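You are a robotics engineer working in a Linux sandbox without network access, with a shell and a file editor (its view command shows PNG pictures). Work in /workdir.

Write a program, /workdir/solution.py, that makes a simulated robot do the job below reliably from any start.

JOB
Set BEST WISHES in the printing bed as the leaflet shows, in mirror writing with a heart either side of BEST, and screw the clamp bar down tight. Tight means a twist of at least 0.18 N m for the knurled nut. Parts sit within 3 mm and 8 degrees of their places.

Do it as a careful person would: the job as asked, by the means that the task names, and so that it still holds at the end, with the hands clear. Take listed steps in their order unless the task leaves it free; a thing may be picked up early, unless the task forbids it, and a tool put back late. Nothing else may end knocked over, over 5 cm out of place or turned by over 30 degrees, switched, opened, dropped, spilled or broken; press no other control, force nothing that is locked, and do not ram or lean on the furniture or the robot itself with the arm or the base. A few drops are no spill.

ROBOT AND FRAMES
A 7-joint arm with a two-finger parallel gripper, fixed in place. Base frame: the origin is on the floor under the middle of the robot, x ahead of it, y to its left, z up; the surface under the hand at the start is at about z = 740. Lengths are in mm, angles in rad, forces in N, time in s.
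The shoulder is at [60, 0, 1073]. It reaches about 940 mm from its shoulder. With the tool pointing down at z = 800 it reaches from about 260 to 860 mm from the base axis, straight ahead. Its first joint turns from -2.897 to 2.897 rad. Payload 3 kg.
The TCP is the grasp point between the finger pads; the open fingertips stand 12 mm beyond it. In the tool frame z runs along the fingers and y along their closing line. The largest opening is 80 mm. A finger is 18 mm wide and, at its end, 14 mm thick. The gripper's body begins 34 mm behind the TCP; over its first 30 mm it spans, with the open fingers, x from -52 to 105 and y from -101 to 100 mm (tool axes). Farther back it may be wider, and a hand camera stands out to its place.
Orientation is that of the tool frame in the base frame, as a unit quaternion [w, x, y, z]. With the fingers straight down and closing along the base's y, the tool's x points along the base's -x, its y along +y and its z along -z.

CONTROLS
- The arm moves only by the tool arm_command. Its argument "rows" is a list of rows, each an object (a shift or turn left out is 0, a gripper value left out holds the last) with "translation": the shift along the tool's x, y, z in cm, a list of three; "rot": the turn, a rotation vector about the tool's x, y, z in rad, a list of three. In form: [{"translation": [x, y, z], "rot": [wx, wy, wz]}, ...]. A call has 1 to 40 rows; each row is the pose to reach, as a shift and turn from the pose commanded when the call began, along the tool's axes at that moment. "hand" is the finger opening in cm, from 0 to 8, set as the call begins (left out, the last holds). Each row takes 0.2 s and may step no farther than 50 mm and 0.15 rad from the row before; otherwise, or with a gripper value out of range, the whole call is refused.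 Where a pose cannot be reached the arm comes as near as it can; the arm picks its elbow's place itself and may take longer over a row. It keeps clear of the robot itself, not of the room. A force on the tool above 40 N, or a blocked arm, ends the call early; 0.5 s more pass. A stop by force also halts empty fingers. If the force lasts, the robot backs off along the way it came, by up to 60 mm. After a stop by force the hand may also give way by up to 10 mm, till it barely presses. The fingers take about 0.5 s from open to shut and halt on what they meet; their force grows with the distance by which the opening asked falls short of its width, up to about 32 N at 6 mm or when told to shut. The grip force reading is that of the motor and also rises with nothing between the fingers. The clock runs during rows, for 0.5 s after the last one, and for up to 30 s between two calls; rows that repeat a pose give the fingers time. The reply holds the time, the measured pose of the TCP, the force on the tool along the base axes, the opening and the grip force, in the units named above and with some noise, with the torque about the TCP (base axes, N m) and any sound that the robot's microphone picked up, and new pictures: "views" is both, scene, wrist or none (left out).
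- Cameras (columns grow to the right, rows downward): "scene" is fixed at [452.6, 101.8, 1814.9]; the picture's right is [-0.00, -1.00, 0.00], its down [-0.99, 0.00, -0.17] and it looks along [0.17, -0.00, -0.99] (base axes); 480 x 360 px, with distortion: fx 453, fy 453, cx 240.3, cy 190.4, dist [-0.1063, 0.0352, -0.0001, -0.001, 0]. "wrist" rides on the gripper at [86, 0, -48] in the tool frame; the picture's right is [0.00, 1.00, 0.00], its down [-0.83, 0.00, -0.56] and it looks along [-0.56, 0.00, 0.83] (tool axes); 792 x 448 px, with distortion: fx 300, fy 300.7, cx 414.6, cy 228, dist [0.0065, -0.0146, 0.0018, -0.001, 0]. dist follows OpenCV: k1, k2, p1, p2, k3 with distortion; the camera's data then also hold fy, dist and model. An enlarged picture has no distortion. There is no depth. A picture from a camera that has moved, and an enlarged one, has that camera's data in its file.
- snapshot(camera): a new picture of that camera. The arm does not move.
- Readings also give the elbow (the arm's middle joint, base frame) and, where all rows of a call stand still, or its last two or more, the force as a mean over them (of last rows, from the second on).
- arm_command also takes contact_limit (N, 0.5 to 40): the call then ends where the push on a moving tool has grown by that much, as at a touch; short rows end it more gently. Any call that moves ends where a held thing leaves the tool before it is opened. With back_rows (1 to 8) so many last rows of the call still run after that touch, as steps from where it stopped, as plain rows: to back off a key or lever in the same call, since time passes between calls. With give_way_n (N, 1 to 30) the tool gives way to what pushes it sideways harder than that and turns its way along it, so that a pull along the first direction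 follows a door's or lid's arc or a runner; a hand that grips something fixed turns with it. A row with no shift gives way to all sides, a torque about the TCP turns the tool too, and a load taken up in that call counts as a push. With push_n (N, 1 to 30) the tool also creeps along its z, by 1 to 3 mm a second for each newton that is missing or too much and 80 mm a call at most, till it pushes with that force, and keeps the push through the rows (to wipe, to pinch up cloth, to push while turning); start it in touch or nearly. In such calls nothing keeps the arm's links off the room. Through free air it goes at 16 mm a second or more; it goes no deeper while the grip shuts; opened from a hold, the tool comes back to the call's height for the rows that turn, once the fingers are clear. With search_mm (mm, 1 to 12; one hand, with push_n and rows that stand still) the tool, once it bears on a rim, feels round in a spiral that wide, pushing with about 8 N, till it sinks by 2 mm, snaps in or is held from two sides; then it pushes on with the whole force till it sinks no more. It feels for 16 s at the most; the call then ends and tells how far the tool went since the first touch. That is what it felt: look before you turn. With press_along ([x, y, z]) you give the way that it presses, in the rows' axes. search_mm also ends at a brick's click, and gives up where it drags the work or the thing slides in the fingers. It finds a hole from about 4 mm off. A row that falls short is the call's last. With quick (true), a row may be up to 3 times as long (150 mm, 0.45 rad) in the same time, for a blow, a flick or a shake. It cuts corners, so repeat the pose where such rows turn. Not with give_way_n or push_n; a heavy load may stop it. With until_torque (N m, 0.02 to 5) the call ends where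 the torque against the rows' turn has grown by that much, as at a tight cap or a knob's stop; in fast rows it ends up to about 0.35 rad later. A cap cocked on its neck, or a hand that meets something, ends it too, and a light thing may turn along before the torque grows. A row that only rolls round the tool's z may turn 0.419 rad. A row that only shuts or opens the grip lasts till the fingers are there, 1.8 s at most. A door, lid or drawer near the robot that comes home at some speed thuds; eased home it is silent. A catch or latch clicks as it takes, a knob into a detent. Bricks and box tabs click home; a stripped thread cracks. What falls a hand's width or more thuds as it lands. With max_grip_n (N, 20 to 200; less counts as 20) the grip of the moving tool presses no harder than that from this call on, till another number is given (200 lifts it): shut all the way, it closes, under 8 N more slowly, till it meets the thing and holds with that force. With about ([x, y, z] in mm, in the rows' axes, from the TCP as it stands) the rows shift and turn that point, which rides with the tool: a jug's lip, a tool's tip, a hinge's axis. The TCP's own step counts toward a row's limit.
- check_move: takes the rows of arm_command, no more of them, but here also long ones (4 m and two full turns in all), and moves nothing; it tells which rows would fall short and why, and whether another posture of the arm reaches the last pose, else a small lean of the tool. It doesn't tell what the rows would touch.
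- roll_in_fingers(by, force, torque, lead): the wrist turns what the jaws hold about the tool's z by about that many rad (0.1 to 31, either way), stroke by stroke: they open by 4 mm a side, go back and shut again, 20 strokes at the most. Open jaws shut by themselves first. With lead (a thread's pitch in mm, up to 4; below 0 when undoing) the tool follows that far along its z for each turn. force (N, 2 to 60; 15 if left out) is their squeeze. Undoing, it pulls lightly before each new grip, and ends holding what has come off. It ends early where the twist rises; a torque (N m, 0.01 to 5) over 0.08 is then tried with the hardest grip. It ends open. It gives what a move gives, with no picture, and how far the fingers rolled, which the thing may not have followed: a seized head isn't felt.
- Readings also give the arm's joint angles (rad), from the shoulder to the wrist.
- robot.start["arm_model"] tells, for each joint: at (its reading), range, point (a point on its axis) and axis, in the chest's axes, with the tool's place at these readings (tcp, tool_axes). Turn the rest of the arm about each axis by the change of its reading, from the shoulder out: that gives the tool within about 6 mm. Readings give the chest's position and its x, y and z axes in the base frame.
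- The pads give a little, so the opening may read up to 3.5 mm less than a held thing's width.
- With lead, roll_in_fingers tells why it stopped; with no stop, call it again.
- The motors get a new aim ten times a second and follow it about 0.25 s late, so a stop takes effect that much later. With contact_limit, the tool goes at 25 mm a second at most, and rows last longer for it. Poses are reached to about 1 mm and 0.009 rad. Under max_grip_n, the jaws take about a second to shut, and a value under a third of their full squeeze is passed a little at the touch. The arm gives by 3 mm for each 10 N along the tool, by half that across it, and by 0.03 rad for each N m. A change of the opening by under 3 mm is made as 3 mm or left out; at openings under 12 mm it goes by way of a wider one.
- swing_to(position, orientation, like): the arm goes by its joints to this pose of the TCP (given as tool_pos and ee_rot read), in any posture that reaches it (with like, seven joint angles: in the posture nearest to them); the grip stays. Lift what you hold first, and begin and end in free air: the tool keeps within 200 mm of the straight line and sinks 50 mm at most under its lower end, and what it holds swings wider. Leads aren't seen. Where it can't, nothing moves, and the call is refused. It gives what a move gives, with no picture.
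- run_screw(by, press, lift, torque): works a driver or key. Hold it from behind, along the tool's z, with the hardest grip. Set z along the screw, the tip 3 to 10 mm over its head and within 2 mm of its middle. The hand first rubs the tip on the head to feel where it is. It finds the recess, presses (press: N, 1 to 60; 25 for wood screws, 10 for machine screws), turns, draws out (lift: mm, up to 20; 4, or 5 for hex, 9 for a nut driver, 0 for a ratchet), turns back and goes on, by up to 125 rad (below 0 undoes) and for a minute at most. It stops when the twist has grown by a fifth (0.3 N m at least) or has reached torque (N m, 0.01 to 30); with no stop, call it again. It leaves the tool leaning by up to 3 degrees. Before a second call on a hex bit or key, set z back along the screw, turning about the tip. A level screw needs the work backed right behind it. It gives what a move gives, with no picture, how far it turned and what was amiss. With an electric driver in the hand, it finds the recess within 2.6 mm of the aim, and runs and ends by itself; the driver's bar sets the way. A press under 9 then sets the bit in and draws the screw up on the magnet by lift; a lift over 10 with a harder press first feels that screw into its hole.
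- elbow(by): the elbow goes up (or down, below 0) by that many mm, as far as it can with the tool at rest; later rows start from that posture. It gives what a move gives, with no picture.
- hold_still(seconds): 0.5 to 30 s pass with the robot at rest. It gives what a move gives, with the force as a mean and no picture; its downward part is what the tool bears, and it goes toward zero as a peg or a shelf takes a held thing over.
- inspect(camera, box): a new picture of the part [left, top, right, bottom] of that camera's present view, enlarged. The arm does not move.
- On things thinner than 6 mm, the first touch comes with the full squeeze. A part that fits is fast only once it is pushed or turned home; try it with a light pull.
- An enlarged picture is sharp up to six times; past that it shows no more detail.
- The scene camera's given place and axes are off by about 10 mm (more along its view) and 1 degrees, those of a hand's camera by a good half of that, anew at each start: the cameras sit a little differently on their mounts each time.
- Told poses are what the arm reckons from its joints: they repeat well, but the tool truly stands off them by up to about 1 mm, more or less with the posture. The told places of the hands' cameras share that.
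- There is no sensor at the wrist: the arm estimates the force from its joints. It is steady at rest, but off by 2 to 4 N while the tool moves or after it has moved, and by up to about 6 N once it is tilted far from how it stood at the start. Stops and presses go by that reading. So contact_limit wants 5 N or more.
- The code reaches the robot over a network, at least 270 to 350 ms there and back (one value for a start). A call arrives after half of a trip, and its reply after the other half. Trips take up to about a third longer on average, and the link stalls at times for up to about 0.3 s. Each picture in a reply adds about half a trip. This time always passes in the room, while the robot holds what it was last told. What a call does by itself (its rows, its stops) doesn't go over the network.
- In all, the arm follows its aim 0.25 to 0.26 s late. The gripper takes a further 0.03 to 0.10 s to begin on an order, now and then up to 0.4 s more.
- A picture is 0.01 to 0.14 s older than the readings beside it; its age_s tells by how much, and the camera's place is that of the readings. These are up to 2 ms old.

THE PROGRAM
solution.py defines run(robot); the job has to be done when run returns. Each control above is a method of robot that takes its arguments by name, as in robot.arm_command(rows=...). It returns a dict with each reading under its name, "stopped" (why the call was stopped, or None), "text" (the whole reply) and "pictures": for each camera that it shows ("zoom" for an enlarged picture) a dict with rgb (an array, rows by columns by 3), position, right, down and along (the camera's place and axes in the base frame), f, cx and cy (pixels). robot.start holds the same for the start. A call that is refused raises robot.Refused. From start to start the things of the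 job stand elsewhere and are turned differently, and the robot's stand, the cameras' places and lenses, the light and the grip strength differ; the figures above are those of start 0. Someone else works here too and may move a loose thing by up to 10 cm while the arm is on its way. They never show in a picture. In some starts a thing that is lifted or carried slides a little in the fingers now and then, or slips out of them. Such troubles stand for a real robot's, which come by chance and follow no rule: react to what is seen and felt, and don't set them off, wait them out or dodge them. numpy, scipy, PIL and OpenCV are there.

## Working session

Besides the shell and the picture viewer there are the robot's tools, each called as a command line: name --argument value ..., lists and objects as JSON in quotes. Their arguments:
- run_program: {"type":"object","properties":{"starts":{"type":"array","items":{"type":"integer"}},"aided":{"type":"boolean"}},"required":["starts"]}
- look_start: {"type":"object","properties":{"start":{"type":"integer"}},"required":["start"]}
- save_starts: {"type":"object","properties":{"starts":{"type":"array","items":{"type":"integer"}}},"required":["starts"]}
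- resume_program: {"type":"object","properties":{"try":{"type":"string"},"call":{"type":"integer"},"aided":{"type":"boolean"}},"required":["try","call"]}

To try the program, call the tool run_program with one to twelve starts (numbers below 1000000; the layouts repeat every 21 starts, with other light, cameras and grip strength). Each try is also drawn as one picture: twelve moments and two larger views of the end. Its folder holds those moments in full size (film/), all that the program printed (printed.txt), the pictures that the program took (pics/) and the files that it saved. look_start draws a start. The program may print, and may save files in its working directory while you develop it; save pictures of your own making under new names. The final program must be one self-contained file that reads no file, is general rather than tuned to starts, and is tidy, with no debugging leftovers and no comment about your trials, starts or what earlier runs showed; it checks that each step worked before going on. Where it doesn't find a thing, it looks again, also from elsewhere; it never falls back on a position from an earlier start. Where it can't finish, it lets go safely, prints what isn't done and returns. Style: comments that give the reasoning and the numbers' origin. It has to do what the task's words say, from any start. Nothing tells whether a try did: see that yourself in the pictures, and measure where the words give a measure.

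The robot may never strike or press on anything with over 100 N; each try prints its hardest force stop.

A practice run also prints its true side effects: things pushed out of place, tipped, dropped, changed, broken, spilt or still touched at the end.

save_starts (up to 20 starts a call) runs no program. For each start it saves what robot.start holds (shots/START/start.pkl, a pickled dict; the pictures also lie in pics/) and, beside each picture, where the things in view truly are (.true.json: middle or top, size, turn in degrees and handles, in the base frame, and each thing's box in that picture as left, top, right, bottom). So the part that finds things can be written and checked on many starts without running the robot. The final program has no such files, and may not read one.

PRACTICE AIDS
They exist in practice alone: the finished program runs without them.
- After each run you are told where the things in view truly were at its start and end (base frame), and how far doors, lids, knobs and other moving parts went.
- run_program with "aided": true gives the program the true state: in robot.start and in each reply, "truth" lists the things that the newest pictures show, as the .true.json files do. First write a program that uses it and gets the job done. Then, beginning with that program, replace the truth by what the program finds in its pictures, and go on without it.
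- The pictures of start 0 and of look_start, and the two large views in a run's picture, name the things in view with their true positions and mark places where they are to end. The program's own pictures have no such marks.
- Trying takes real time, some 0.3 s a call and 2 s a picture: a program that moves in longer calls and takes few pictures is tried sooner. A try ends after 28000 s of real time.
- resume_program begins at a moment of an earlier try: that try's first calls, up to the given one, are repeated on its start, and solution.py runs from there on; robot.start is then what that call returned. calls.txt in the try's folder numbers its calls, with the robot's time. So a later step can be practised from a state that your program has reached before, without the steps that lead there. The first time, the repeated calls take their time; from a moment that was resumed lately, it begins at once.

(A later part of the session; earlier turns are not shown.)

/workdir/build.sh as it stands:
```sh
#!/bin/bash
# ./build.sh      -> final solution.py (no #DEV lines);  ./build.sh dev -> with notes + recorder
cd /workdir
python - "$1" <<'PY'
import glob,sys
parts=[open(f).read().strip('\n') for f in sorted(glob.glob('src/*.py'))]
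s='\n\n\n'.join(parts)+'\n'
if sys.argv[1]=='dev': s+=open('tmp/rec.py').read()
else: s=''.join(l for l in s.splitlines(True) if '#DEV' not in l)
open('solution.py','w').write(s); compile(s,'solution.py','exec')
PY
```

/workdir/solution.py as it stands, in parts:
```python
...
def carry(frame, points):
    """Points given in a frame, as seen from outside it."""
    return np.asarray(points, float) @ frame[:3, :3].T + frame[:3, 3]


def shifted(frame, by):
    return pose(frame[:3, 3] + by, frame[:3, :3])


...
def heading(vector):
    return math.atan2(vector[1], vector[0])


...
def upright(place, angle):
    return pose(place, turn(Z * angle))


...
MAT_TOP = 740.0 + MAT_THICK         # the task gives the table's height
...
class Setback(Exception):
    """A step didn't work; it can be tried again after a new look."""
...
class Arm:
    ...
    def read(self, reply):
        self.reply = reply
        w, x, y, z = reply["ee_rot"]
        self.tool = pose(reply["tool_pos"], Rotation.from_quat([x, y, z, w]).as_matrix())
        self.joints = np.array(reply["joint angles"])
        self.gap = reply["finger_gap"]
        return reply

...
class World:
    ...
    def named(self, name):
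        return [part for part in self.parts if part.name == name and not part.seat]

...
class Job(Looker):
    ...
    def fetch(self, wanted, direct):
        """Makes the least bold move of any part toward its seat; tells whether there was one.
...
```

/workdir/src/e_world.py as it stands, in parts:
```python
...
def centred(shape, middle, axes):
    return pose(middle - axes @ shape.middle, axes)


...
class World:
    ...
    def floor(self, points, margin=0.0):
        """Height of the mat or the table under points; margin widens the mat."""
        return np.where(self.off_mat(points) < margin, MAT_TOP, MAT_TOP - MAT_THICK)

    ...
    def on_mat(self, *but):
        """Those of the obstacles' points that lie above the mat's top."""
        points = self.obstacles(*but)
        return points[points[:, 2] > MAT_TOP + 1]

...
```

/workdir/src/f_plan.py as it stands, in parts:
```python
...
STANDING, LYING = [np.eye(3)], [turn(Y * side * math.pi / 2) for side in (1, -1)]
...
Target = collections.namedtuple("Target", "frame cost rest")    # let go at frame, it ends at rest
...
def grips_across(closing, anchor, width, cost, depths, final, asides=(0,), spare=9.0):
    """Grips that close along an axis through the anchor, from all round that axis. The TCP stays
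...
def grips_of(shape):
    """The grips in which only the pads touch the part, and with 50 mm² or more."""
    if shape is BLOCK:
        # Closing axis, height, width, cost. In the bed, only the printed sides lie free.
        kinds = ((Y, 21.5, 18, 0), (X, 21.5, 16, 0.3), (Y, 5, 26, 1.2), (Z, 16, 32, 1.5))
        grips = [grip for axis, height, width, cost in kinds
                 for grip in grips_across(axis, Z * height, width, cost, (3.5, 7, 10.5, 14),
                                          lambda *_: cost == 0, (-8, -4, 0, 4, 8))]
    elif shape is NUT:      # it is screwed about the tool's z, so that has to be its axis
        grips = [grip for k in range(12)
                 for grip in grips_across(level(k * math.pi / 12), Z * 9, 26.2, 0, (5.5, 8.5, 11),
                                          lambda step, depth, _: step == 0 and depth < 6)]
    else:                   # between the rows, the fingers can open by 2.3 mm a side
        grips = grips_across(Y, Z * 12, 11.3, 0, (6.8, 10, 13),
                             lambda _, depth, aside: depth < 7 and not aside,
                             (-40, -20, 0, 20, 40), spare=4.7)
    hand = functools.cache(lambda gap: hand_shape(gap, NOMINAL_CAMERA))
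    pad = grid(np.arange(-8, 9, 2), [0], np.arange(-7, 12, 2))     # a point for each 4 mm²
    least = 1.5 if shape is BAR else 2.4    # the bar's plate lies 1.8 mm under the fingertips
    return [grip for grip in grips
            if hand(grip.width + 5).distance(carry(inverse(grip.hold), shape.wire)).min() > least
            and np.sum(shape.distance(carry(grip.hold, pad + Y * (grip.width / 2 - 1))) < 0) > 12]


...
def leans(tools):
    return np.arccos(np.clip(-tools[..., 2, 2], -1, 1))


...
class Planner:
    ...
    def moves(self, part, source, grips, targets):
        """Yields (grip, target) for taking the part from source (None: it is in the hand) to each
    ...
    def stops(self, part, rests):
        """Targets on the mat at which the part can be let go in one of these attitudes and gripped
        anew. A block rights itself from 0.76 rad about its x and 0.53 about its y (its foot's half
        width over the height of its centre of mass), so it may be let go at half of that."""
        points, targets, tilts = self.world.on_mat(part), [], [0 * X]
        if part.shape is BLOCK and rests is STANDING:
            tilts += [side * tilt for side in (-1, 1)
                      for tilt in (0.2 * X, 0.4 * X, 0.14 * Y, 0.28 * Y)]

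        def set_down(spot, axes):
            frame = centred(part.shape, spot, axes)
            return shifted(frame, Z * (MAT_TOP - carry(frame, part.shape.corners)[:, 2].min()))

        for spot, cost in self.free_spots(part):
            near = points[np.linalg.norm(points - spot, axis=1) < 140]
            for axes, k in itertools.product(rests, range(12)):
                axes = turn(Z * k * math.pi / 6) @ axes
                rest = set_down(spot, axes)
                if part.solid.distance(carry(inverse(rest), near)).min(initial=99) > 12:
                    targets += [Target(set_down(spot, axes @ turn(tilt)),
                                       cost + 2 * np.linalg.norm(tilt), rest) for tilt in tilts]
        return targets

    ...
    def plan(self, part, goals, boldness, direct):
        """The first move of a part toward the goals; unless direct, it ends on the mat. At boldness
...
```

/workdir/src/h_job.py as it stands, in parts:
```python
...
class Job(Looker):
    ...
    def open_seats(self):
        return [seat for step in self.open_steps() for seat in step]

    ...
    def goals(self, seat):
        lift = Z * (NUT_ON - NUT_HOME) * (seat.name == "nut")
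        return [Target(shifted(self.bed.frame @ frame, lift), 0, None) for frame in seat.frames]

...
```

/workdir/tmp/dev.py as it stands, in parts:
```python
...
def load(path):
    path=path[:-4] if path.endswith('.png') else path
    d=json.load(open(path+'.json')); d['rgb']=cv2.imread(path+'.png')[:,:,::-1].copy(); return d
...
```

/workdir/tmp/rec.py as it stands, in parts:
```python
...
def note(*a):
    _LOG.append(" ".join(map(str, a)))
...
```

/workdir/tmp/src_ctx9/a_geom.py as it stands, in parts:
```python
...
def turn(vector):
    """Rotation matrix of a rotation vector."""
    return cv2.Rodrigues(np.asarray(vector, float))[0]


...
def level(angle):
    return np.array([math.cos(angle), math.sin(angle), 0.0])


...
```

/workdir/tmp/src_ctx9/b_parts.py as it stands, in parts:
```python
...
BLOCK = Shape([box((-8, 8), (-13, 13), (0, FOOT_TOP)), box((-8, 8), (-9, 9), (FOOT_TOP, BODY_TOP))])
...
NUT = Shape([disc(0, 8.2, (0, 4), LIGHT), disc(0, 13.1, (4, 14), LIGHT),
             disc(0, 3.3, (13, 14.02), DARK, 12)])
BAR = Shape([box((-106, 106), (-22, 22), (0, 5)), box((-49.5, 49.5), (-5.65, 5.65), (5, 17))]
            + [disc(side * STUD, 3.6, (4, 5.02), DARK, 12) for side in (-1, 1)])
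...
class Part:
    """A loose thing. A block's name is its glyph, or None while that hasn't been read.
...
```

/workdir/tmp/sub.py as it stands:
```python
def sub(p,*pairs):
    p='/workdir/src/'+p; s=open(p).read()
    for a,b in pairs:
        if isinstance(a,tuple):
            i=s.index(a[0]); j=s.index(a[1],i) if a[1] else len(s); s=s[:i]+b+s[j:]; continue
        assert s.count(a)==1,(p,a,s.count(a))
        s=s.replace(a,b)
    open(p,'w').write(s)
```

```bash
cd /workdir/tmp && grep -h -- "-> nut" ../runs/0[34]*/log.txt | awk '{$1="";print}' | sort | uniq | tail -60 | cut -c1-80; cat > e1.py <<'EOF'
from sub import sub
sub('f_plan.py',
(('    elif shape is NUT:      # it is screwed','    else:                   # between the rows'),
'''    elif shape is NUT:
        # It is screwed about the tool's z, so that has to be its axis. A fallen one is righted
        # about its y, for which the fingertips have to keep aside, off the floor.
        grips = [grip for k in range(12)
                 for grip in grips_across(level(k * math.pi / 12), Z * 9, 26.2, 0, (5.5, 8.5, 11),
                                          lambda step, depth, aside: depth < 6 and not (step or aside),
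                                          (-6, -3, 0, 3, 6) if k == 6 else (0,))]
'''),
(('''        anew. A block rights itself from''','''        def set_down('''),
'''        anew. A block rights itself from 0.76 rad about its x and 0.53 about its y (its foot's half
        width over the height of its centre of mass), a nut from 0.8, and onto its edge from 0.43;
        so they may be let go at half of that."""
        points, targets, limits = self.world.on_mat(part), [], []
        if rests is STANDING:
            limits = {BLOCK: [0.4 * X, 0.28 * Y], NUT: [0.4 * Y], BAR: []}[part.shape]
        elif rests is LYING and part.shape is NUT:
            limits = [0.22 * Y]
        tilts = [0 * X] + [share * limit for limit in limits for share in (-1, -0.5, 0.5, 1)]

'''))
EOF
python3 e1.py; cat > n1.py <<'EOF'
from dev import *
import snap,time,collections
G=grips_of(NUT); print(len(G))
k=int(sys.argv[1])
for nm,place in (('041_start2682_937',(656,115.7,761)),('041_start2647_799',(798.4,60.7,761.2)),('041_start2682_937',(600,300,761)),('041_start2647_799',(790,420,761.2)))[k::2]:
    job=snap.load(nm,globals()); w,pl=job.world,job.planner
    base=list(w.parts)
    for az,th in [(a,90) for a in range(0,360,60)]+[(0,180),(80,180)]:
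        nut=Part('nut',centred(NUT,np.array(place)-Z*6*(th==180),turn(Z*math.radians(az))@turn(Y*math.radians(th)))); w.parts=base+[nut]
        seat=job.open_seats()[0]; out=[]; t=time.time()
        for b in range(4):
            m=pl.plan(nut,job.goals(seat),b,True)
            if m: break
        print(place,az,th,b,m and 'lean %.0f>%.0f hold %s'%(*np.degrees(leans(np.array([nut.frame,m[1].frame])@m[0].hold)),(Z*9-m[0].hold[:3,3])@m[0].hold[:3,:3]), m and (m[1].frame[2,:3],m[1].rest[2,:3]),'%.1fs'%(time.time()-t),flush=True)
EOF
(python3 n1.py 0 > s1.txt 2>&1 & python3 n1.py 1 > s2.txt 2>&1; wait); cat s1.txt s2.txt
```

```text
 nut [603.5 149.9 790.6] [-0. 0. 1.]
 nut [621.5 217.3 761.2] [-1. 0. 0.]
 nut [631.2 82.6 789.3] [-0.4 0.4 0.8]
 nut [639.9 139.9 792.1] [-0.9 0.1 0.4]
 nut [640.2 285.1 758.6] [-0.6 -0.2 0.8]
 nut [656.1 115.6 761.2] [-1. -0. 0.]
 nut [656.1 115.7 761. ] [-1. 0. 0.]
 nut [656.2 115.7 761. ] [-1. 0. 0.]
 nut [656.2 115.7 761.2] [-1. -0. 0.]
 nut [656.2 115.7 761.2] [-1. 0. 0.]
 nut [656.3 115.6 761.1] [-1. -0. 0.]
 nut [657.8 98. 788. ] [-0.1 -0.1 1. ]
 nut [659.3 29.2 777.7] [-0. 0. 1.]
 nut [662.5 183. 763.8] [ 0. -0. 1.]
 nut [665.2 72.9 795.1] [ 0. -0. 1.]
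 nut [666.2 123.4 766.2] [-0.4 -0.2 0.9]
 nut [666.3 123. 764.6] [-0.1 0. 1. ]
 nut [666.3 123.2 766.5] [-0.4 -0.2 0.9]
 nut [666.9 123.1 766.8] [-0.5 0.2 0.8]
 nut [668.6 102.1 795.3] [0. 0. 1.]
 nut [684. 202.5 790.1] [-0.8 -0.2 0.6]
 nut [685.4 96.8 784. ] [-1. -0. -0.]
 nut [685.9 108.7 784.8] [-1. -0. -0.]
 nut [694.6 68.5 788.3] [-0.4 0.1 0.9]
 nut [699. 116.9 791.6] [-0. -0. 1.]
 nut [702.3 114.5 790.6] [-0. -0. 1.]
 nut [702.3 115.6 791.6] [-0. 0. 1.]
 nut [703.9 154.6 777.9] [-0. 0. 1.]
 nut [704.7 118.1 791.4] [-0.8 -0.1 0.6]
 nut [705.2 131. 789.4] [-0. 0. 1.]
 nut [713.2 163.6 788.7] [-0.4 0.3 0.9]
 nut [715.5 165.3 788.4] [-0.4 0.3 0.9]
 nut [716.4 80.3 787.4] [-0.9 0.1 -0.5]
 nut [720. 167.9 790.6] [-0.2 0.3 0.9]
 nut [720. 185.5 789.9] [-0.5 -0.5 0.7]
 nut [720.5 188.9 790.8] [-0.8 -0.2 0.6]
 nut [722.9 189.6 790.3] [-0.8 -0.2 0.6]
 nut [723.4 193.3 781.9] [-0.5 -0.4 0.8]
 nut [726.6 85.9 788.6] [-0.4 -0.1 0.9]
 nut [732.8 96.9 794.9] [0. 0. 1.]
 nut [748.5 21.1 766.7] [-0.6 0.2 0.8]
 nut [750.1 23.3 763.8] [0. 0. 1.]
 nut [750.2 23.3 763.6] [-0. 0. 1.]
 nut [763.2 42.1 785.5] [-0.8 0. -0.6]
 nut [770.9 41.5 783.3] [-0.8 0. 0.6]
 nut [781.6 35.9 779.8] [-0.4 0.2 0.9]
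 nut [782.5 152. 789.7] [-0.7 0.3 0.6]
 nut [798.3 60.8 761.4] [-1. -0. 0.]
 nut [798.3 60.9 761.5] [-1. -0. 0.]
 nut [798.4 60.7 761.2] [-1. -0. 0.]
 nut [798.4 60.7 761.2] [-1. 0. 0.]
 nut [798.4 60.7 761.3] [-1. -0. -0.]
 nut [798.4 60.7 761.4] [-1. -0. 0.]
 nut [798.4 60.8 761.4] [-1. -0. 0.]
 nut [798.4 60.9 761.4] [-1. -0. 0.]
4416
(656, 115.7, 761) 0 90 0 lean 15>52 hold [ 3. -0. 11.] (array([-0.39,  0.  ,  0.92]), array([0., 0., 1.])) 0.5s
(656, 115.7, 761) 60 90 0 lean 0>0 hold [-0.   0.   5.5] (array([-1.,  0.,  0.]), array([-1.,  0.,  0.])) 1.2s
(656, 115.7, 761) 120 90 0 lean 37>30 hold [-0.  -0.   8.5] (array([-0.39,  0.  ,  0.92]), array([0., 0., 1.])) 0.3s
(656, 115.7, 761) 180 90 0 lean 22>45 hold [ 0.  0. 11.] (array([-0.39,  0.  ,  0.92]), array([0., 0., 1.])) 0.4s
(656, 115.7, 761) 240 90 0 lean 30>37 hold [ 0. -0. 11.] (array([-0.39,  0.  ,  0.92]), array([0., 0., 1.])) 0.3s
(656, 115.7, 761) 300 90 0 lean 15>52 hold [-0. -0. 11.] (array([-0.39,  0.  ,  0.92]), array([0., 0., 1.])) 0.3s
(656, 115.7, 761) 0 180 0 lean 23>55 hold [ 3.  0. 11.] (array([ 0.98,  0.  , -0.22]), array([1., 0., 0.])) 0.7s
(656, 115.7, 761) 80 180 3 lean 0>0 hold [-0.    0.   12.49] (array([-0.,  0., -1.]), array([-0.,  0., -1.])) 4.0s
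(600, 300, 761) 0 90 0 lean 30>37 hold [0.  0.  8.5] (array([-0.39,  0.  ,  0.92]), array([0., 0., 1.])) 0.3s
(600, 300, 761) 60 90 0 lean 37>30 hold [-0.  -0.   8.5] (array([-0.39,  0.  ,  0.92]), array([0., 0., 1.])) 0.3s
(600, 300, 761) 120 90 0 lean 37>30 hold [-0.  -0.   8.5] (array([-0.39,  0.  ,  0.92]), array([0., 0., 1.])) 0.3s
(600, 300, 761) 180 90 0 lean 30>37 hold [0.  0.  8.5] (array([-0.39,  0.  ,  0.92]), array([0., 0., 1.])) 0.3s
(600, 300, 761) 240 90 0 lean 22>45 hold [ 0.  0. 11.] (array([-0.39,  0.  ,  0.92]), array([0., 0., 1.])) 0.3s
(600, 300, 761) 300 90 0 lean 37>30 hold [-0.  -0.   8.5] (array([-0.39,  0.  ,  0.92]), array([0., 0., 1.])) 0.3s
(600, 300, 761) 0 180 0 lean 45>32 hold [-6. -0. 11.] (array([-0.98,  0.  , -0.22]), array([-1.,  0.,  0.])) 0.7s
(600, 300, 761) 80 180 0 lean 45>32 hold [-6. -0. 11.] (array([-0.98,  0.  , -0.22]), array([-1.,  0.,  0.])) 0.6s
4416
(798.4, 60.7, 761.2) 0 90 0 lean 0>0 hold [-0.   0.   5.5] (array([-1.,  0.,  0.]), array([-1.,  0.,  0.])) 1.3s
(798.4, 60.7, 761.2) 60 90 3 lean 4>4 hold [-0.    1.99  7.  ] (array([-1.,  0.,  0.]), array([-1.,  0.,  0.])) 8.0s
(798.4, 60.7, 761.2) 120 90 3 lean 7>7 hold [0.   1.99 7.  ] (array([-1.,  0.,  0.]), array([-1.,  0.,  0.])) 8.0s
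(798.4, 60.7, 761.2) 180 90 0 lean 15>52 hold [-0. -0. 11.] (array([-0.39,  0.  ,  0.92]), array([0., 0., 1.])) 0.4s
(798.4, 60.7, 761.2) 240 90 3 lean 4>4 hold [ 0.   -1.99  7.  ] (array([-1.,  0.,  0.]), array([-1.,  0.,  0.])) 8.0s
(798.4, 60.7, 761.2) 300 90 3 lean 7>7 hold [ 0.   -1.99  7.  ] (array([-1.,  0.,  0.]), array([-1.,  0.,  0.])) 7.9s
(798.4, 60.7, 761.2) 0 180 3 lean 0>0 hold [-0.    0.   12.49] (array([-0.,  0., -1.]), array([-0.,  0., -1.])) 3.8s
(798.4, 60.7, 761.2) 80 180 3 lean 0>0 hold [-0.    0.   12.49] (array([-0.,  0., -1.]), array([-0.,  0., -1.])) 4.0s
(790, 420, 761.2) 0 90 0 lean 22>22 hold [0.  0.  5.5] (array([-1.,  0.,  0.]), array([-1.,  0.,  0.])) 0.9s
(790, 420, 761.2) 60 90 0 lean 22>22 hold [0.  0.  5.5] (array([-1.,  0.,  0.]), array([-1.,  0.,  0.])) 0.9s
(790, 420, 761.2) 120 90 0 lean 15>15 hold [ 0. -0. 11.] (array([-1.,  0.,  0.]), array([-1.,  0.,  0.])) 0.9s
(790, 420, 761.2) 180 90 0 lean 37>30 hold [-0.  -0.   8.5] (array([-0.39,  0.  ,  0.92]), array([0., 0., 1.])) 0.3s
(790, 420, 761.2) 240 90 0 lean 30>37 hold [0.  0.  8.5] (array([-0.39,  0.  ,  0.92]), array([0., 0., 1.])) 0.3s
(790, 420, 761.2) 300 90 0 lean 15>15 hold [-0.  0. 11.] (array([-1.,  0.,  0.]), array([-1.,  0.,  0.])) 1.1s
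(790, 420, 761.2) 0 180 0 lean 45>32 hold [-6. -0. 11.] (array([ 0.98,  0.  , -0.22]), array([1., 0., 0.])) 0.6s
(790, 420, 761.2) 80 180 0 lean 45>32 hold [-6. -0. 11.] (array([ 0.98,  0.  , -0.22]), array([1., 0., 0.])) 0.8s
```

```bash
cd /workdir/tmp && cat > e1.py <<'EOF'
from sub import sub
sub('f_plan.py',
(('''        grips = [grip for k in range(12)
                 for grip in grips_across(level(k''','    else:                   # between the rows'),
'''        grips = [grip for k in range(12) for grip in grips_across(
            level(k * math.pi / 12), Z * 9, 26.2, 0, (5.5, 8.5, 11),
            lambda step, depth, aside: step == 0 and depth < 6 and not aside,
            (-6, -3, 0, 3, 6) if k == 6 else (0,))]
'''))
EOF
python3 e1.py; cat > flip.py <<'EOF'


_Job = Job
class Job(_Job):
    """lays the nuts on their edges or upside down, again and again"""
    def __init__(self, robot):
        super().__init__(robot)
        self.rng = np.random.default_rng(int(abs(robot.start["tool_pos"][0] * 1000 + robot.start["tool_pos"][1] * 10)))
        self.steps = self.steps[2:]
        self.flips = [1, 2, 2, 1, 2]

    def put(self, nut, axes, tilts):
        pl = self.planner
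        stops = []
        for s in pl.stops(nut, axes):
            for t in tilts:
                f = centred(NUT, carry(s.rest, NUT.middle), s.rest[:3, :3] @ turn(Y * t))
                f = shifted(f, Z * (MAT_TOP - carry(f, NUT.corners)[:, 2].min()))
                stops.append(Target(f, s.cost + 2 * self.rng.random(), s.rest))
        for move in pl.moves(nut, nut.frame, grips_of(NUT), stops):
            self.move(nut, *move, None)
            return True
        note("no flip")

    def advance(self, seats):
        nuts = [n for n in self.world.named("nut")]
        if seats[0].name == "nut" and self.flips and nuts:
            for n in nuts:
                T = [t for t in self.last_truth() if "nut" in t["name"] and math.dist(t["centre"], n.middle) < 15]
                note("STATE", n.middle, n.frame[2, :3], [t["tilt"] for t in T])
            odd = [n for n in nuts if n.frame[2, 2] < 0.9]
            if odd:
                if not self.fetch([(seats[0], odd[0])], False):
                    raise Setback("can't right it")
                return
            k = self.flips.pop(0); nut = nuts[len(self.flips) % len(nuts)]
            nut.frame = upright(nut.frame[:3, 3], heading(nut.middle))
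            self.put(nut, LYING, (-0.22, 0.22))
            if k == 2:
                self.put(nut, [turn(Y * math.pi)], (-0.5, 0.5))
            note("FLIPPED", k, nut.middle)
            self.setbacks = -1
            raise Setback("test flip")
        return super().advance(seats)

    def last_truth(self):
        t = self.robot.snapshot(camera="scene").get("truth") or []
        return t if isinstance(t, list) else t.get("things", [])
EOF
cd .. && ./build.sh dev && cat tmp/flip.py >> solution.py && python3 -c "import ast;ast.parse(open('solution.py').read())"; cat tmp/rec.py
```

```text
np.set_printoptions(precision=1, suppress=True, linewidth=200)
_LOG, _EXTRA, _CALLS = [], [], []
def note(*a):
    _LOG.append(" ".join(map(str, a)))
_run = run
def run(robot):
    import pickle, time, traceback, builtins
    calls = []; _CALLS.append(calls)
    def strip(r):
        r = dict(r); r["pictures"] = {k: {a: b for a, b in p.items() if a != "rgb"} for k, p in (r.get("pictures") or {}).items()}
        return r
    class Rec:
        Refused = robot.Refused
        start = robot.start
        def __getattr__(self, name):
            def call(**kw):
                try:
                    r = getattr(robot, name)(**kw)
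                except robot.Refused as e:
                    calls.append((name, kw, str(e))); raise
                calls.append((name, kw, strip(r))); return r
            return call
    def both(*a):
        note("##", "call", len(calls), *a); builtins.print(*a)
    globals()["print"] = both
    t = time.process_time()
    try:
        _run(Rec())
    except Exception:
        both(traceback.format_exc())
    both("cpu %.0f calls %d" % (time.process_time() - t, len(calls)))
    pickle.dump((strip(robot.start), calls), open("replies.pkl", "wb"))
    pickle.dump(_EXTRA, open("extra.pkl", "wb"))
    open("log.txt", "w").write("\n".join(_LOG) + "\n")
```

run_program --starts '[2647,2682,2683,510]' --aided true

```text
start 2647: the program ran to its end; ended at 1976 s after 882 calls; force stops 0; side effects: none; picture: runs/042_start2647/film.png
truly, at the start (base frame, mm): printing bed middle [701.0, 47.0, 763.0], turned -89.0 degrees; heart block middle [690.0, -132.0, 764.0], turned -121.0 degrees; letter b block middle [644.0, 309.0, 764.0], turned -90.0 degrees; letter e block middle [725.0, 282.0, 764.0], turned 70.0 degrees; letter s block middle [511.0, -166.0, 764.0], turned 72.0 degrees; letter t block middle [765.0, -252.0, 764.0], turned -171.0 degrees; heart block middle [666.0, 236.0, 764.0], turned -171.0 degrees; letter w block middle [568.0, -232.0, 764.0], turned 136.0 degrees; letter i block middle [625.0, 416.0, 764.0], turned 159.0 degrees; letter s block middle [744.0, -107.0, 764.0], turned 23.0 degrees; letter h block middle [664.0, -202.0, 764.0], turned 24.0 degrees; letter e block middle [785.0, 187.0, 764.0], turned -164.0 degrees; letter s block middle [585.0, 125.0, 764.0], turned -47.0 degrees; clamp bar middle [498.0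, 209.0, 756.0], turned 85.0 degrees; knurled nut middle [677.0, 405.0, 755.0], turned -148.0 degrees; knurled nut middle [808.0, -190.0, 755.0], turned -63.0 degrees
truly, at the end (base frame, mm): printing bed middle [701.0, 46.0, 763.0], turned -90.0 degrees; heart block middle [690.0, -132.0, 764.0], turned -121.0 degrees; letter b block middle [644.0, 309.0, 764.0], turned -90.0 degrees; letter e block middle [726.0, 282.0, 764.0], turned 70.0 degrees; letter s block middle [511.0, -166.0, 764.0], turned 72.0 degrees; letter t block middle [765.0, -252.0, 764.0], turned -171.0 degrees; heart block middle [667.0, 236.0, 764.0], turned -171.0 degrees; letter w block middle [568.0, -232.0, 764.0], turned 136.0 degrees; letter i block middle [625.0, 416.0, 764.0], turned 159.0 degrees; letter s block middle [744.0, -107.0, 764.0], turned 23.0 degrees; letter h block middle [664.0, -202.0, 764.0], turned 24.0 degrees; letter e block middle [785.0, 187.0, 764.0], turned -164.0 degrees; letter s block middle [586.0, 125.0, 764.0], turned -47.0 degrees; clamp bar middle [701.0, 46.0, 774.0], turned 90.0 degrees; knurled nut middle [701.0, 135.0, 779.0], turned -167.0 degrees; knurled nut middle [701.0, -43.0, 777.0], turned -112.0 degrees
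Setback: test flip
Setback: test flip
Setback: test flip
Setback: test flip
Setback: test flip
Setback: the nut doesn't draw tight
Setback: the nut on its stud can't be reached
Setback: the nut on its stud can't be reached
Setback: the nut on its stud can't be reached
Setback: the nut on its stud can't be reached
Setback: the nut on its stud can't be reached
Setback: the nut on its stud can't be reached
Setback: the nut on its stud can't be reached
Not done: nut
cpu 95 calls 882

start 2682: the program ran to its end; ended at 1140 s after 528 calls; force stops 0; side effects: none; picture: runs/042_start2682/film.png
truly, at the start (base frame, mm): printing bed middle [768.0, 101.0, 763.0], turned -88.0 degrees; heart block middle [679.0, -42.0, 764.0], turned -75.0 degrees; letter b block middle [673.0, 380.0, 764.0], turned -165.0 degrees; letter e block middle [729.0, 331.0, 764.0], turned 123.0 degrees; letter s block middle [534.0, -143.0, 759.0], turned -63.0 degrees; letter t block middle [863.0, -199.0, 764.0], turned -83.0 degrees; heart block middle [657.0, 272.0, 764.0], turned -39.0 degrees; letter w block middle [610.0, -230.0, 764.0], turned 11.0 degrees; letter i block middle [736.0, 379.0, 764.0], turned 34.0 degrees; letter s block middle [858.0, -81.0, 764.0], turned 172.0 degrees; letter h block middle [789.0, -260.0, 764.0], turned 180.0 degrees; letter e block middle [848.0, 143.0, 764.0], turned 15.0 degrees; letter s block middle [654.0, 99.0, 764.0], turned -167.0 degrees; clamp bar middle [532.0, 71.0, 754.0], turned 84.0 degrees; knurled nut middle [741.0, 488.0, 755.0], turned -20.0 degrees; knurled nut middle [710.0, -254.0, 755.0], turned -13.0 degrees
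truly, at the end (base frame, mm): printing bed middle [768.0, 97.0, 763.0], turned -88.0 degrees; heart block middle [680.0, -43.0, 764.0], turned -75.0 degrees; letter b block middle [673.0, 379.0, 764.0], turned -165.0 degrees; letter e block middle [730.0, 331.0, 764.0], turned 123.0 degrees; letter s block middle [533.0, -143.0, 759.0], turned -63.0 degrees; letter t block middle [863.0, -199.0, 764.0], turned -83.0 degrees; heart block middle [657.0, 272.0, 764.0], turned -39.0 degrees; letter w block middle [611.0, -230.0, 764.0], turned 11.0 degrees; letter i block middle [736.0, 379.0, 764.0], turned 34.0 degrees; letter s block middle [859.0, -81.0, 764.0], turned 172.0 degrees; letter h block middle [789.0, -260.0, 764.0], turned 180.0 degrees; letter e block middle [849.0, 143.0, 764.0], turned 15.0 degrees; letter s block middle [655.0, 99.0, 764.0], turned -167.0 degrees; clamp bar middle [768.0, 98.0, 774.0], turned 92.0 degrees; knurled nut middle [771.0, 8.0, 777.0], turned -152.0 degrees; knurled nut middle [765.0, 186.0, 778.0], turned 165.0 degrees
Setback: test flip
Setback: test flip
Setback: the nut isn't where it was
Setback: the fingers shut to a gap of 0.0 mm
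Setback: test flip
The type is set and the clamp bar is screwed down.
cpu 53 calls 528

start 2683: the program ran to its end; ended at 1174 s after 525 calls; force stops 0; side effects: none; picture: runs/042_start2683/film.png
truly, at the start (base frame, mm): printing bed middle [712.0, 51.0, 763.0], turned -89.0 degrees; heart block middle [612.0, -107.0, 764.0], turned 81.0 degrees; letter b block middle [694.0, 441.0, 764.0], turned 157.0 degrees; letter e block middle [792.0, 201.0, 764.0], turned -98.0 degrees; letter s block middle [556.0, -285.0, 764.0], turned 175.0 degrees; letter t block middle [695.0, -241.0, 764.0], turned -159.0 degrees; heart block middle [638.0, 15.0, 764.0], turned 2.0 degrees; letter w block middle [472.0, 158.0, 759.0], turned 102.0 degrees; letter i block middle [651.0, 404.0, 764.0], turned 99.0 degrees; letter s block middle [730.0, -123.0, 764.0], turned 160.0 degrees; letter h block middle [803.0, -296.0, 764.0], turned -20.0 degrees; letter e block middle [629.0, 200.0, 764.0], turned 126.0 degrees; letter s block middle [498.0, 274.0, 764.0], turned -63.0 degrees; clamp bar middle [477.0, 22.0, 756.0], turned -15.0 degrees; knurled nut middle [786.0, 344.0, 755.0], turned 74.0 degrees; knurled nut middle [742.0, -257.0, 755.0], turned -57.0 degrees
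truly, at the end (base frame, mm): printing bed middle [712.0, 52.0, 763.0], turned -90.0 degrees; heart block middle [612.0, -107.0, 764.0], turned 81.0 degrees; letter b block middle [694.0, 441.0, 764.0], turned 157.0 degrees; letter e block middle [792.0, 201.0, 764.0], turned -98.0 degrees; letter s block middle [556.0, -285.0, 764.0], turned 175.0 degrees; letter t block middle [695.0, -241.0, 764.0], turned -159.0 degrees; heart block middle [638.0, 15.0, 764.0], turned 2.0 degrees; letter w block middle [471.0, 158.0, 759.0], turned 101.0 degrees; letter i block middle [651.0, 404.0, 764.0], turned 99.0 degrees; letter s block middle [730.0, -123.0, 764.0], turned 160.0 degrees; letter h block middle [803.0, -296.0, 764.0], turned -20.0 degrees; letter e block middle [629.0, 200.0, 764.0], turned 126.0 degrees; letter s block middle [498.0, 274.0, 764.0], turned -63.0 degrees; clamp bar middle [713.0, 52.0, 774.0], turned -90.0 degrees; knurled nut middle [711.0, 141.0, 778.0], turned -43.0 degrees; knurled nut middle [712.0, -37.0, 777.0], turned -97.0 degrees
Setback: test flip
Setback: the nut isn't where it was
Setback: test flip
Setback: test flip
Setback: test flip
The type is set and the clamp bar is screwed down.
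cpu 46 calls 525

start 510: the program ran to its end; ended at 2015 s after 901 calls; force stops 0; side effects: none; picture: runs/042_start510/film.png
truly, at the start (base frame, mm): printing bed middle [715.0, 150.0, 763.0], turned -90.0 degrees; heart block middle [692.0, -66.0, 764.0], turned 92.0 degrees; letter b block middle [630.0, 475.0, 764.0], turned -110.0 degrees; letter e block middle [632.0, 199.0, 764.0], turned -39.0 degrees; letter s block middle [578.0, 192.0, 764.0], turned -114.0 degrees; letter t block middle [840.0, -87.0, 756.0], turned -179.0 degrees; heart block middle [741.0, 309.0, 764.0], turned -9.0 degrees; letter w block middle [432.0, 177.0, 756.0], turned -49.0 degrees; letter i block middle [798.0, 452.0, 764.0], turned -113.0 degrees; letter s block middle [763.0, -56.0, 764.0], turned -165.0 degrees; letter h block middle [754.0, -166.0, 764.0], turned -50.0 degrees; letter e block middle [797.0, 194.0, 764.0], turned 137.0 degrees; letter s block middle [541.0, 293.0, 764.0], turned -16.0 degrees; clamp bar middle [515.0, 79.0, 756.0], turned 27.0 degrees; knurled nut middle [625.0, 533.0, 755.0], turned 0.0 degrees; knurled nut middle [711.0, -182.0, 755.0], turned -177.0 degrees
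truly, at the end (base frame, mm): printing bed middle [713.0, 151.0, 763.0], turned -91.0 degrees; heart block middle [692.0, -66.0, 764.0], turned 92.0 degrees; letter b block middle [630.0, 475.0, 764.0], turned -110.0 degrees; letter e block middle [632.0, 199.0, 764.0], turned -39.0 degrees; letter s block middle [578.0, 192.0, 764.0], turned -114.0 degrees; letter t block middle [840.0, -87.0, 756.0], turned -179.0 degrees; heart block middle [691.0, 338.0, 764.0], turned -5.0 degrees; letter w block middle [432.0, 177.0, 756.0], turned -49.0 degrees; letter i block middle [798.0, 452.0, 764.0], turned -113.0 degrees; letter s block middle [763.0, -56.0, 764.0], turned -165.0 degrees; letter h block middle [754.0, -166.0, 764.0], turned -50.0 degrees; letter e block middle [797.0, 194.0, 764.0], turned 137.0 degrees; letter s block middle [541.0, 293.0, 764.0], turned -16.0 degrees; clamp bar middle [712.0, 150.0, 774.0], turned 89.0 degrees; knurled nut middle [711.0, 62.0, 777.0], turned -97.0 degrees; knurled nut middle [714.0, 240.0, 778.0], turned 159.0 degrees
Setback: test flip
Setback: test flip
Setback: test flip
Setback: test flip
Setback: test flip
Setback: the nut isn't between the fingers
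Setback: the nut has left the fingers
Setback: the nut isn't between the fingers
Setback: the fingers met something on their way down
Setback: the nut on the bed can't be gripped
The type is set and the clamp bar is screwed down.
cpu 143 calls 901
```

```bash
cd /workdir && ./build.sh; for s in 2647 2682 2683 510; do echo "=== $s"; grep -E "STATE|FLIP|no flip|##|move nut|hover nut|doubtful|-> |lying|shove" runs/042_start$s/log.txt | sed -e 's/\[0 0 0\]//' | cut -c1-120 | head -64; done
```

```text
=== 2647
STATE [676.5 404.3 755. ] [ 0. -0.  1.] [0]
STATE [ 807.7 -190.   755. ] [ 0. -0.  1.] [0]
move nut [676.5 404.3 755. ] w26.2/35 [-1.4  0.  20.3] lean 22>55 stop t=117
   hover nut 0.76 [0.  1.  0.1] 5.9 deg 
FLIPPED 1 [551.1 251.6 761.1]
## call 72 Setback: test flip
   elbow -0.72 -> -0.72 3 None
   lying [549.  252.2 759. ] ['0.56', '0.45', '0.26', '0.25']
    -> nut [549.7 254.5 761.2] [-1.  0.  0.]
STATE [ 807.5 -190.2  755. ] [ 0. -0.  1.] [0]
STATE [549.7 254.5 761.2] [-1.  0.  0.] [90]
move nut [549.7 254.5 761.2] w26.2/35 [-6.7  0.  14.2] lean 37>30 stop t=226
   hover nut 0.56 [-0.5 -0.1 -0.1] 0.6 deg 
STATE [ 807.5 -190.2  755. ] [ 0. -0.  1.] [0]
STATE [551.1 251.6 755. ] [0. 0. 1.] [0]
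move nut [551.1 251.6 755. ] w26.2/35 [-4.2  0.  19.2] lean 22>55 stop t=259
   hover nut 0.76 [ 1.4 -6.   0.1] 3.5 deg 
move nut [551.1 251.6 761.1] w26.2/35 [-9.5  0.   3.5] lean 30>31 stop t=287
   hover nut 0.62 [-2.5 -0.4  0.1] 0.3 deg 
FLIPPED 2 [553.7 351.6 755. ]
## call 155 Setback: test flip
   elbow -0.76 -> -0.76 3 None
STATE [554.5 351.3 755. ] [0. 0. 1.] [180]
STATE [ 807.6 -190.2  755. ] [ 0. -0.  1.] [0]
move nut [554.5 351.3 755. ] w26.2/35 [-4.2  0.  19.2] lean 22>55 stop t=367
   hover nut 0.58 [-4.5 -0.9 -0.1] 5.7 deg 
move nut [553.2 331.6 761.1] w26.2/35 [-6.7  0.   3.8] lean 38>24 stop t=401
   doubtful 0.39
   hover nut 0.44 [-0.6 -1.8  0.3] 0.1 deg 
FLIPPED 2 [550.5 231.7 755. ]
## call 224 Setback: test flip
   elbow -0.78 -> -0.78 3 None
STATE [557.4 226.5 755. ] [0. 0. 1.] [0]
STATE [ 807.5 -190.1  755. ] [ 0. -0.  1.] [0]
move nut [ 807.5 -190.1  755. ] w26.2/35 [-7.  0. 18.] lean 22>55 stop t=510
   hover nut 0.80 [1.2 0.5 0.1] 6.2 deg 
FLIPPED 1 [564.5  31.2 761.1]
## call 267 Setback: test flip
   lying [564.5  26.5 759. ] ['0.57', '0.57', '0.43', '0.43']
    -> nut [562.2  30.3 761.1] [-1.  0.  0.]
STATE [557.5 226.4 755. ] [0. 0. 1.] [0]
STATE [562.2  30.3 761.1] [-1.  0.  0.] [90]
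move nut [562.2  30.3 761.1] w26.2/35 [-6.7  0.  14.2] lean 37>30 stop t=616
   hover nut 0.52 [-0.4 -0.5 -0. ] 0.3 deg 
STATE [557.5 226.4 755. ] [0. 0. 1.] [0]
STATE [564.5  31.2 755. ] [0. 0. 1.] [0]
move nut [557.5 226.4 755. ] w26.2/35 [-4.2  0.  19.2] lean 22>55 stop t=668
   hover nut 0.78 [-0.3 -0.   0.1] 4.2 deg 
move nut [550.5 231.7 761.1] w26.2/35 [-9.5  0.   3.5] lean 30>31 stop t=696
   hover nut 0.60 [-4.  -2.   0.1] 1.4 deg 
FLIPPED 2 [533.9 332.1 755. ]
## call 347 Setback: test flip
   elbow -0.76 -> -0.76 3 None
move nut [567.4  28.6 755. ] w26.2/35 [ 0.   0.  14.5] lean 0>0 seat t=776
   hover nut 0.71 [-0.6 -0.1  0.1] 4.2 deg 
move nut [532.2 332.7 755. ] w26.2/35 [ 0.   0.  14.5] lean 0>0 seat t=1090
   hover nut 0.52 [ 1.4 -1.3 -0.1] 1.3 deg 
## call 688 Setback: the nut doesn't draw tight
   elbow -0.69 -> -0.69 5 None
## call 717 Setback: the nut on its stud can't be reached
   elbow -0.77 -> -0.77 1 None
## call 745 Setback: the nut on its stud can't be reached
   elbow -0.71 -> -0.71 2 None
## call 772 Setback: the nut on its stud can't be reached
=== 2682
STATE [ 710.5 -253.6  755. ] [0. 0. 1.] [0]
STATE [740.1 489.4 755. ] [ 0. -0.  1.] [0]
move nut [ 710.5 -253.6  755. ] w26.2/35 [ 4.2 -0.  19.2] lean 23>55 stop t=116
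   hover nut 0.79 [-0.9  0.3  0.1] 2.0 deg 
FLIPPED 1 [575.6 166.  761.1]
## call 73 Setback: test flip
   lying [578.8 173.7 759. ] ['0.57', '0.44', '0.26', '0.26']
    -> nut [578.  173.4 761. ] [-1.  0.  0.]
STATE [740.  489.4 755. ] [ 0. -0.  1.] [0]
STATE [578.  173.4 761. ] [-1.  0.  0.] [90]
move nut [578.  173.4 761. ] w26.2/35 [-6.7  0.  14.2] lean 37>30 stop t=223
   elbow 0.67 -> 0.64 7 None
   hover nut 0.62 [-0.6 -0.2  0.1] 0.9 deg 
STATE [740.  489.4 755. ] [ 0. -0.  1.] [0]
STATE [575.6 166.  755. ] [0. 0. 1.] [0]
move nut [575.6 166.  755. ] w26.2/35 [ 5.5 -0.  18.5] lean 30>47 stop t=256
   hover nut 0.77 [6.4 2.1 0.1] 2.2 deg 
move nut [578.3  46.  761.1] w26.2/35 [ 6.7 -0.   3.8] lean 38>24 stop t=282
   hover nut 0.51 [-4.9  4.3  0. ] 0.4 deg 
FLIPPED 2 [578.3  46.  755. ]
## call 154 Setback: test flip
   elbow -0.91 -> -0.91 0 None
STATE [582.4  46.1 755. ] [-0.  0.  1.] [180]
STATE [740.  489.3 755. ] [ 0. -0.  1.] [0]
move nut [582.4  46.1 755. ] w26.2/35 [ 7. -0. 18.] lean 23>55 stop t=375
   doubtful 0.45
   hover nut 0.34 [-0.3  0.3  0. ] 0.4 deg 
## call 201 Setback: the nut isn't where it was
   elbow -0.83 -> -0.83 1 None
STATE [741.1 487.9 755. ] [0. 0. 1.] [0]
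STATE [580.2  45.9 755. ] [-0.  0.  1.] [180]
move nut [580.2  45.9 755. ] w26.2/35 [ 4.2 -0.  19.2] lean 23>55 stop t=481
   hover nut 0.51 [6.9 0.8 0. ] 0.8 deg 
## call 242 Setback: the fingers shut to a gap of 0.0 mm
   elbow -0.88 -> -0.88 0 None
STATE [742.1 489.3 755. ] [0. 0. 1.] [0]
STATE [577.5  45.5 755. ] [-0. -0.  1.] [180]
move nut [742.1 489.3 755. ] w26.2/35 [-5.5  0.  18.5] lean 30>47 stop t=560
   hover nut 0.79 [-1.8 -0.2  0.1] 5.8 deg 
move nut [613.7 186.8 761.1] w26.2/35 [-6.7  0.   3.8] lean 38>24 stop t=587
   hover nut 0.67 [-7.8 -1.5  0. ] 0.7 deg 
FLIPPED 2 [613.7 186.8 755. ]
## call 302 Setback: test flip
move nut [612.3 185.8 755. ] w26.2/35 [ 0.   0.  14.5] lean 0>0 seat t=672
   hover nut 0.54 [ 1.4 -2.5 -0.1] 2.8 deg 
move nut [577.5  45.5 755. ] w26.2/35 [ 0.   0.  14.5] lean 0>0 seat t=912
   hover nut 0.62 [-0.1 -1.1 -0. ] 0.0 deg 
## call 528 The type is set and the clamp bar is screwed down.
## call 528 cpu 53 calls 528
=== 2683
   elbow -0.74 -> -0.74 1 None
STATE [786.6 343.1 755. ] [ 0. -0.  1.] [0]
STATE [ 741.8 -257.5  755. ] [ 0. -0.  1.] [0]
no flip
FLIPPED 1 [786.6 343.1 755. ]
## call 62 Setback: test flip
STATE [786.1 342.9 755. ] [ 0. -0.  1.] [0]
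STATE [ 742.1 -257.4  755. ] [ 0. -0.  1.] [0]
move nut [ 742.1 -257.4  755. ] w26.2/35 [-5.5  0.  18.5] lean 30>47 stop t=174
   doubtful 0.28
   hover nut 0.08 [ 5.1 -1.  -5.8] 2.5 deg 
## call 105 Setback: the nut isn't where it was
   elbow -0.73 -> -0.73 3 None
STATE [ 764.5 -198.9  755. ] [ 0. -0.  1.] [0]
STATE [786.9 343.2 755. ] [ 0. -0.  1.] [0]
move nut [ 764.5 -198.9  755. ] w26.2/35 [-5.5  0.  18.5] lean 30>47 stop t=262
   hover nut 0.85 [-0.5  0.5  0.1] 5.3 deg 
move nut [539.3  17.3 761.1] w26.2/35 [-6.  0.  3.] lean 45>16 stop t=292
   hover nut 0.67 [-6.9 -2.1  0. ] 0.5 deg 
FLIPPED 2 [539.3  17.3 755. ]
## call 161 Setback: test flip
   elbow -0.64 -> -0.64 1 None
STATE [537.7  16.2 755. ] [-0.  0.  1.] [180]
STATE [786.1 343.1 755. ] [ 0. -0.  1.] [0]
no flip
FLIPPED 1 [786.1 343.1 755. ]
## call 192 Setback: test flip
   elbow -0.72 -> -0.72 1 None
STATE [537.8  16.2 755. ] [0. 0. 1.] [180]
STATE [785.9 343.  755. ] [ 0. -0.  1.] [0]
move nut [537.8  16.2 755. ] w26.2/35 [-4.2  0.  19.2] lean 22>55 stop t=426
   hover nut 0.55 [-3.7  1.2 -0. ] 6.4 deg 
move nut [538.1 117.3 761.1] w26.2/35 [-9.5  0.   3.5] lean 30>31 stop t=456
   doubtful 0.47
   elbow 0.76 -> 0.66 9 None
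   hover nut 0.47 [ 1.7  0.8 -0. ] 0.9 deg 
FLIPPED 2 [538.1 117.3 755. ]
## call 257 Setback: test flip
move nut [540.3 106.1 755. ] w26.2/35 [ 0.   0.  14.5] lean 0>0 seat t=566
   hover nut 0.79 [-0.4  1.2  0.1] 3.2 deg 
move nut [786.  343.2 755. ] w26.2/35 [-1.  -0.6 17.4] lean 8>8 stop t=884
   hover nut 0.78 [-0.1 -0.   0.1] 1.9 deg 
move nut [593.9 297.9 755. ] w26.2/35 [ 0.   0.  14.5] lean 0>0 seat t=917
   hover nut 0.80 [-0.3  0.4  0.1] 3.0 deg 
## call 525 The type is set and the clamp bar is screwed down.
## call 525 cpu 46 calls 525
=== 510
STATE [623.  533.1 755. ] [ 0. -0.  1.] [0]
STATE [ 710.7 -180.7  755. ] [0. 0. 1.] [0]
move nut [623.  533.1 755. ] w26.2/35 [-5.5  0.  18.5] lean 30>47 stop t=116
   hover nut 0.80 [-0.4 -0.9 -0. ] 6.5 deg 
FLIPPED 1 [579.9  39.  761.1]
## call 72 Setback: test flip
   lying [580.2  36.6 763. ] ['0.53', '0.53', '0.43', '0.43']
    -> nut [579.4  35.6 760.7] [-1.  0. -0.]
STATE [ 710.4 -180.7  755. ] [0. 0. 1.] [0]
STATE [579.4  35.6 760.7] [-1.  0. -0.] [90]
move nut [579.4  35.6 760.7] w26.2/35 [-7.4  0.  13.2] lean 30>37 stop t=224
   hover nut 0.55 [-0.3 -1.3  0.3] 0.8 deg 
STATE [ 710.4 -180.7  755. ] [0. 0. 1.] [0]
STATE [579.9  39.  755. ] [0. 0. 1.] [0]
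move nut [579.9  39.  755. ] w26.2/35 [-7.  0. 18.] lean 22>55 stop t=257
   hover nut 0.83 [3.9 5.2 0. ] 2.6 deg 
move nut [522.  -41.  761.1] w26.2/35 [-10.2   0.    4.8] lean 22>39 stop t=283
   hover nut 0.63 [1.7 0.9 0. ] 0.2 deg 
FLIPPED 2 [ 579.9 -121.   755. ]
## call 149 Setback: test flip
STATE [ 580.8 -123.3  755. ] [0. 0. 1.] [180]
STATE [ 710.5 -180.7  755. ] [0. 0. 1.] [0]
move nut [ 580.8 -123.3  755. ] w26.2/35 [ 5.5 -0.  18.5] lean 30>47 stop t=357
   doubtful 0.33
   hover nut 0.57 [ 0.2  1.1 -4.4] 1.3 deg 
no flip
FLIPPED 2 [ 581.  -122.2  750.6]
## call 193 Setback: test flip
   elbow -0.67 -> -0.62 7 None
STATE [ 580.7 -123.3  755. ] [0. 0. 1.] [180]
STATE [ 710.4 -180.8  755. ] [0. 0. 1.] [0]
move nut [ 710.4 -180.8  755. ] w26.2/35 [-4.2  0.  19.2] lean 22>55 stop t=453
   hover nut 0.85 [-0.9  0.3 -0. ] 4.1 deg 
FLIPPED 1 [541.3 -21.  761.1]
## call 237 Setback: test flip
   lying [538.7 -23.7 763. ] ['0.58', '0.56', '0.47', '0.26']
    -> nut [537.  -23.4 760.5] [-1.   0.2  0. ]
STATE [ 580.7 -123.6  755. ] [0. 0. 1.] [180]
STATE [537.  -23.4 760.5] [-1.   0.2  0. ] [90]
move nut [537.  -23.4 760.5] w26.2/35 [-10.2   0.   13.2] lean 24>45 stop t=563
   hover nut 0.59 [-0.3 -0.7  0.4] 0.8 deg 
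STATE [ 580.7 -123.6  755. ] [0. 0. 1.] [180]
STATE [541.3 -21.  755. ] [0. 0. 1.] [0]
move nut [ 580.7 -123.6  755. ] w26.2/35 [-4.2  0.  19.2] lean 22>55 stop t=597
   doubtful 0.47
   hover nut 0.59 [ 0.3  1.4 -4.4] 0.6 deg 
no flip
FLIPPED 2 [ 581.  -122.2  750.6]
## call 306 Setback: test flip
   elbow -0.69 -> -0.60 8 None
move nut [ 580.8 -123.1  755. ] w26.2/35 [ 0.   0.  14.5] lean 0>0 seat t=685
   hover nut 0.51 [-2.6 -1.4 -0.1] 0.7 deg 
## call 353 Setback: the nut isn't between the fingers
   lying [695.5  77.7 775.9] ['0.57', '0.57', '0.57', '0.56']
    -> nut [694.3  77.  772.7] [-0. -0.  1.]
move nut [694.3  77.  772.7] w26.2/35 [ 0.  0. 20.] lean 1>0 stop t=813
   hover nut 0.67 [-0.  -0.2  0.9] 1.2 deg 
## call 401 Setback: the nut has left the fingers
   elbow -0.73 -> -0.69 7 None
   elbow -0.61 -> -0.61 5 None
   lying [699.5  77.9 775.9] ['0.58', '0.58', '0.58', '0.58']
    -> nut [696.9  76.9 772.7] [-0. -0.  1.]
move nut [696.9  76.9 772.7] w26.2/35 [ 0.  0. 20.] lean 0>0 stop t=913
   hover nut 0.66 [ 0.  -0.4  1. ] 0.9 deg 
```

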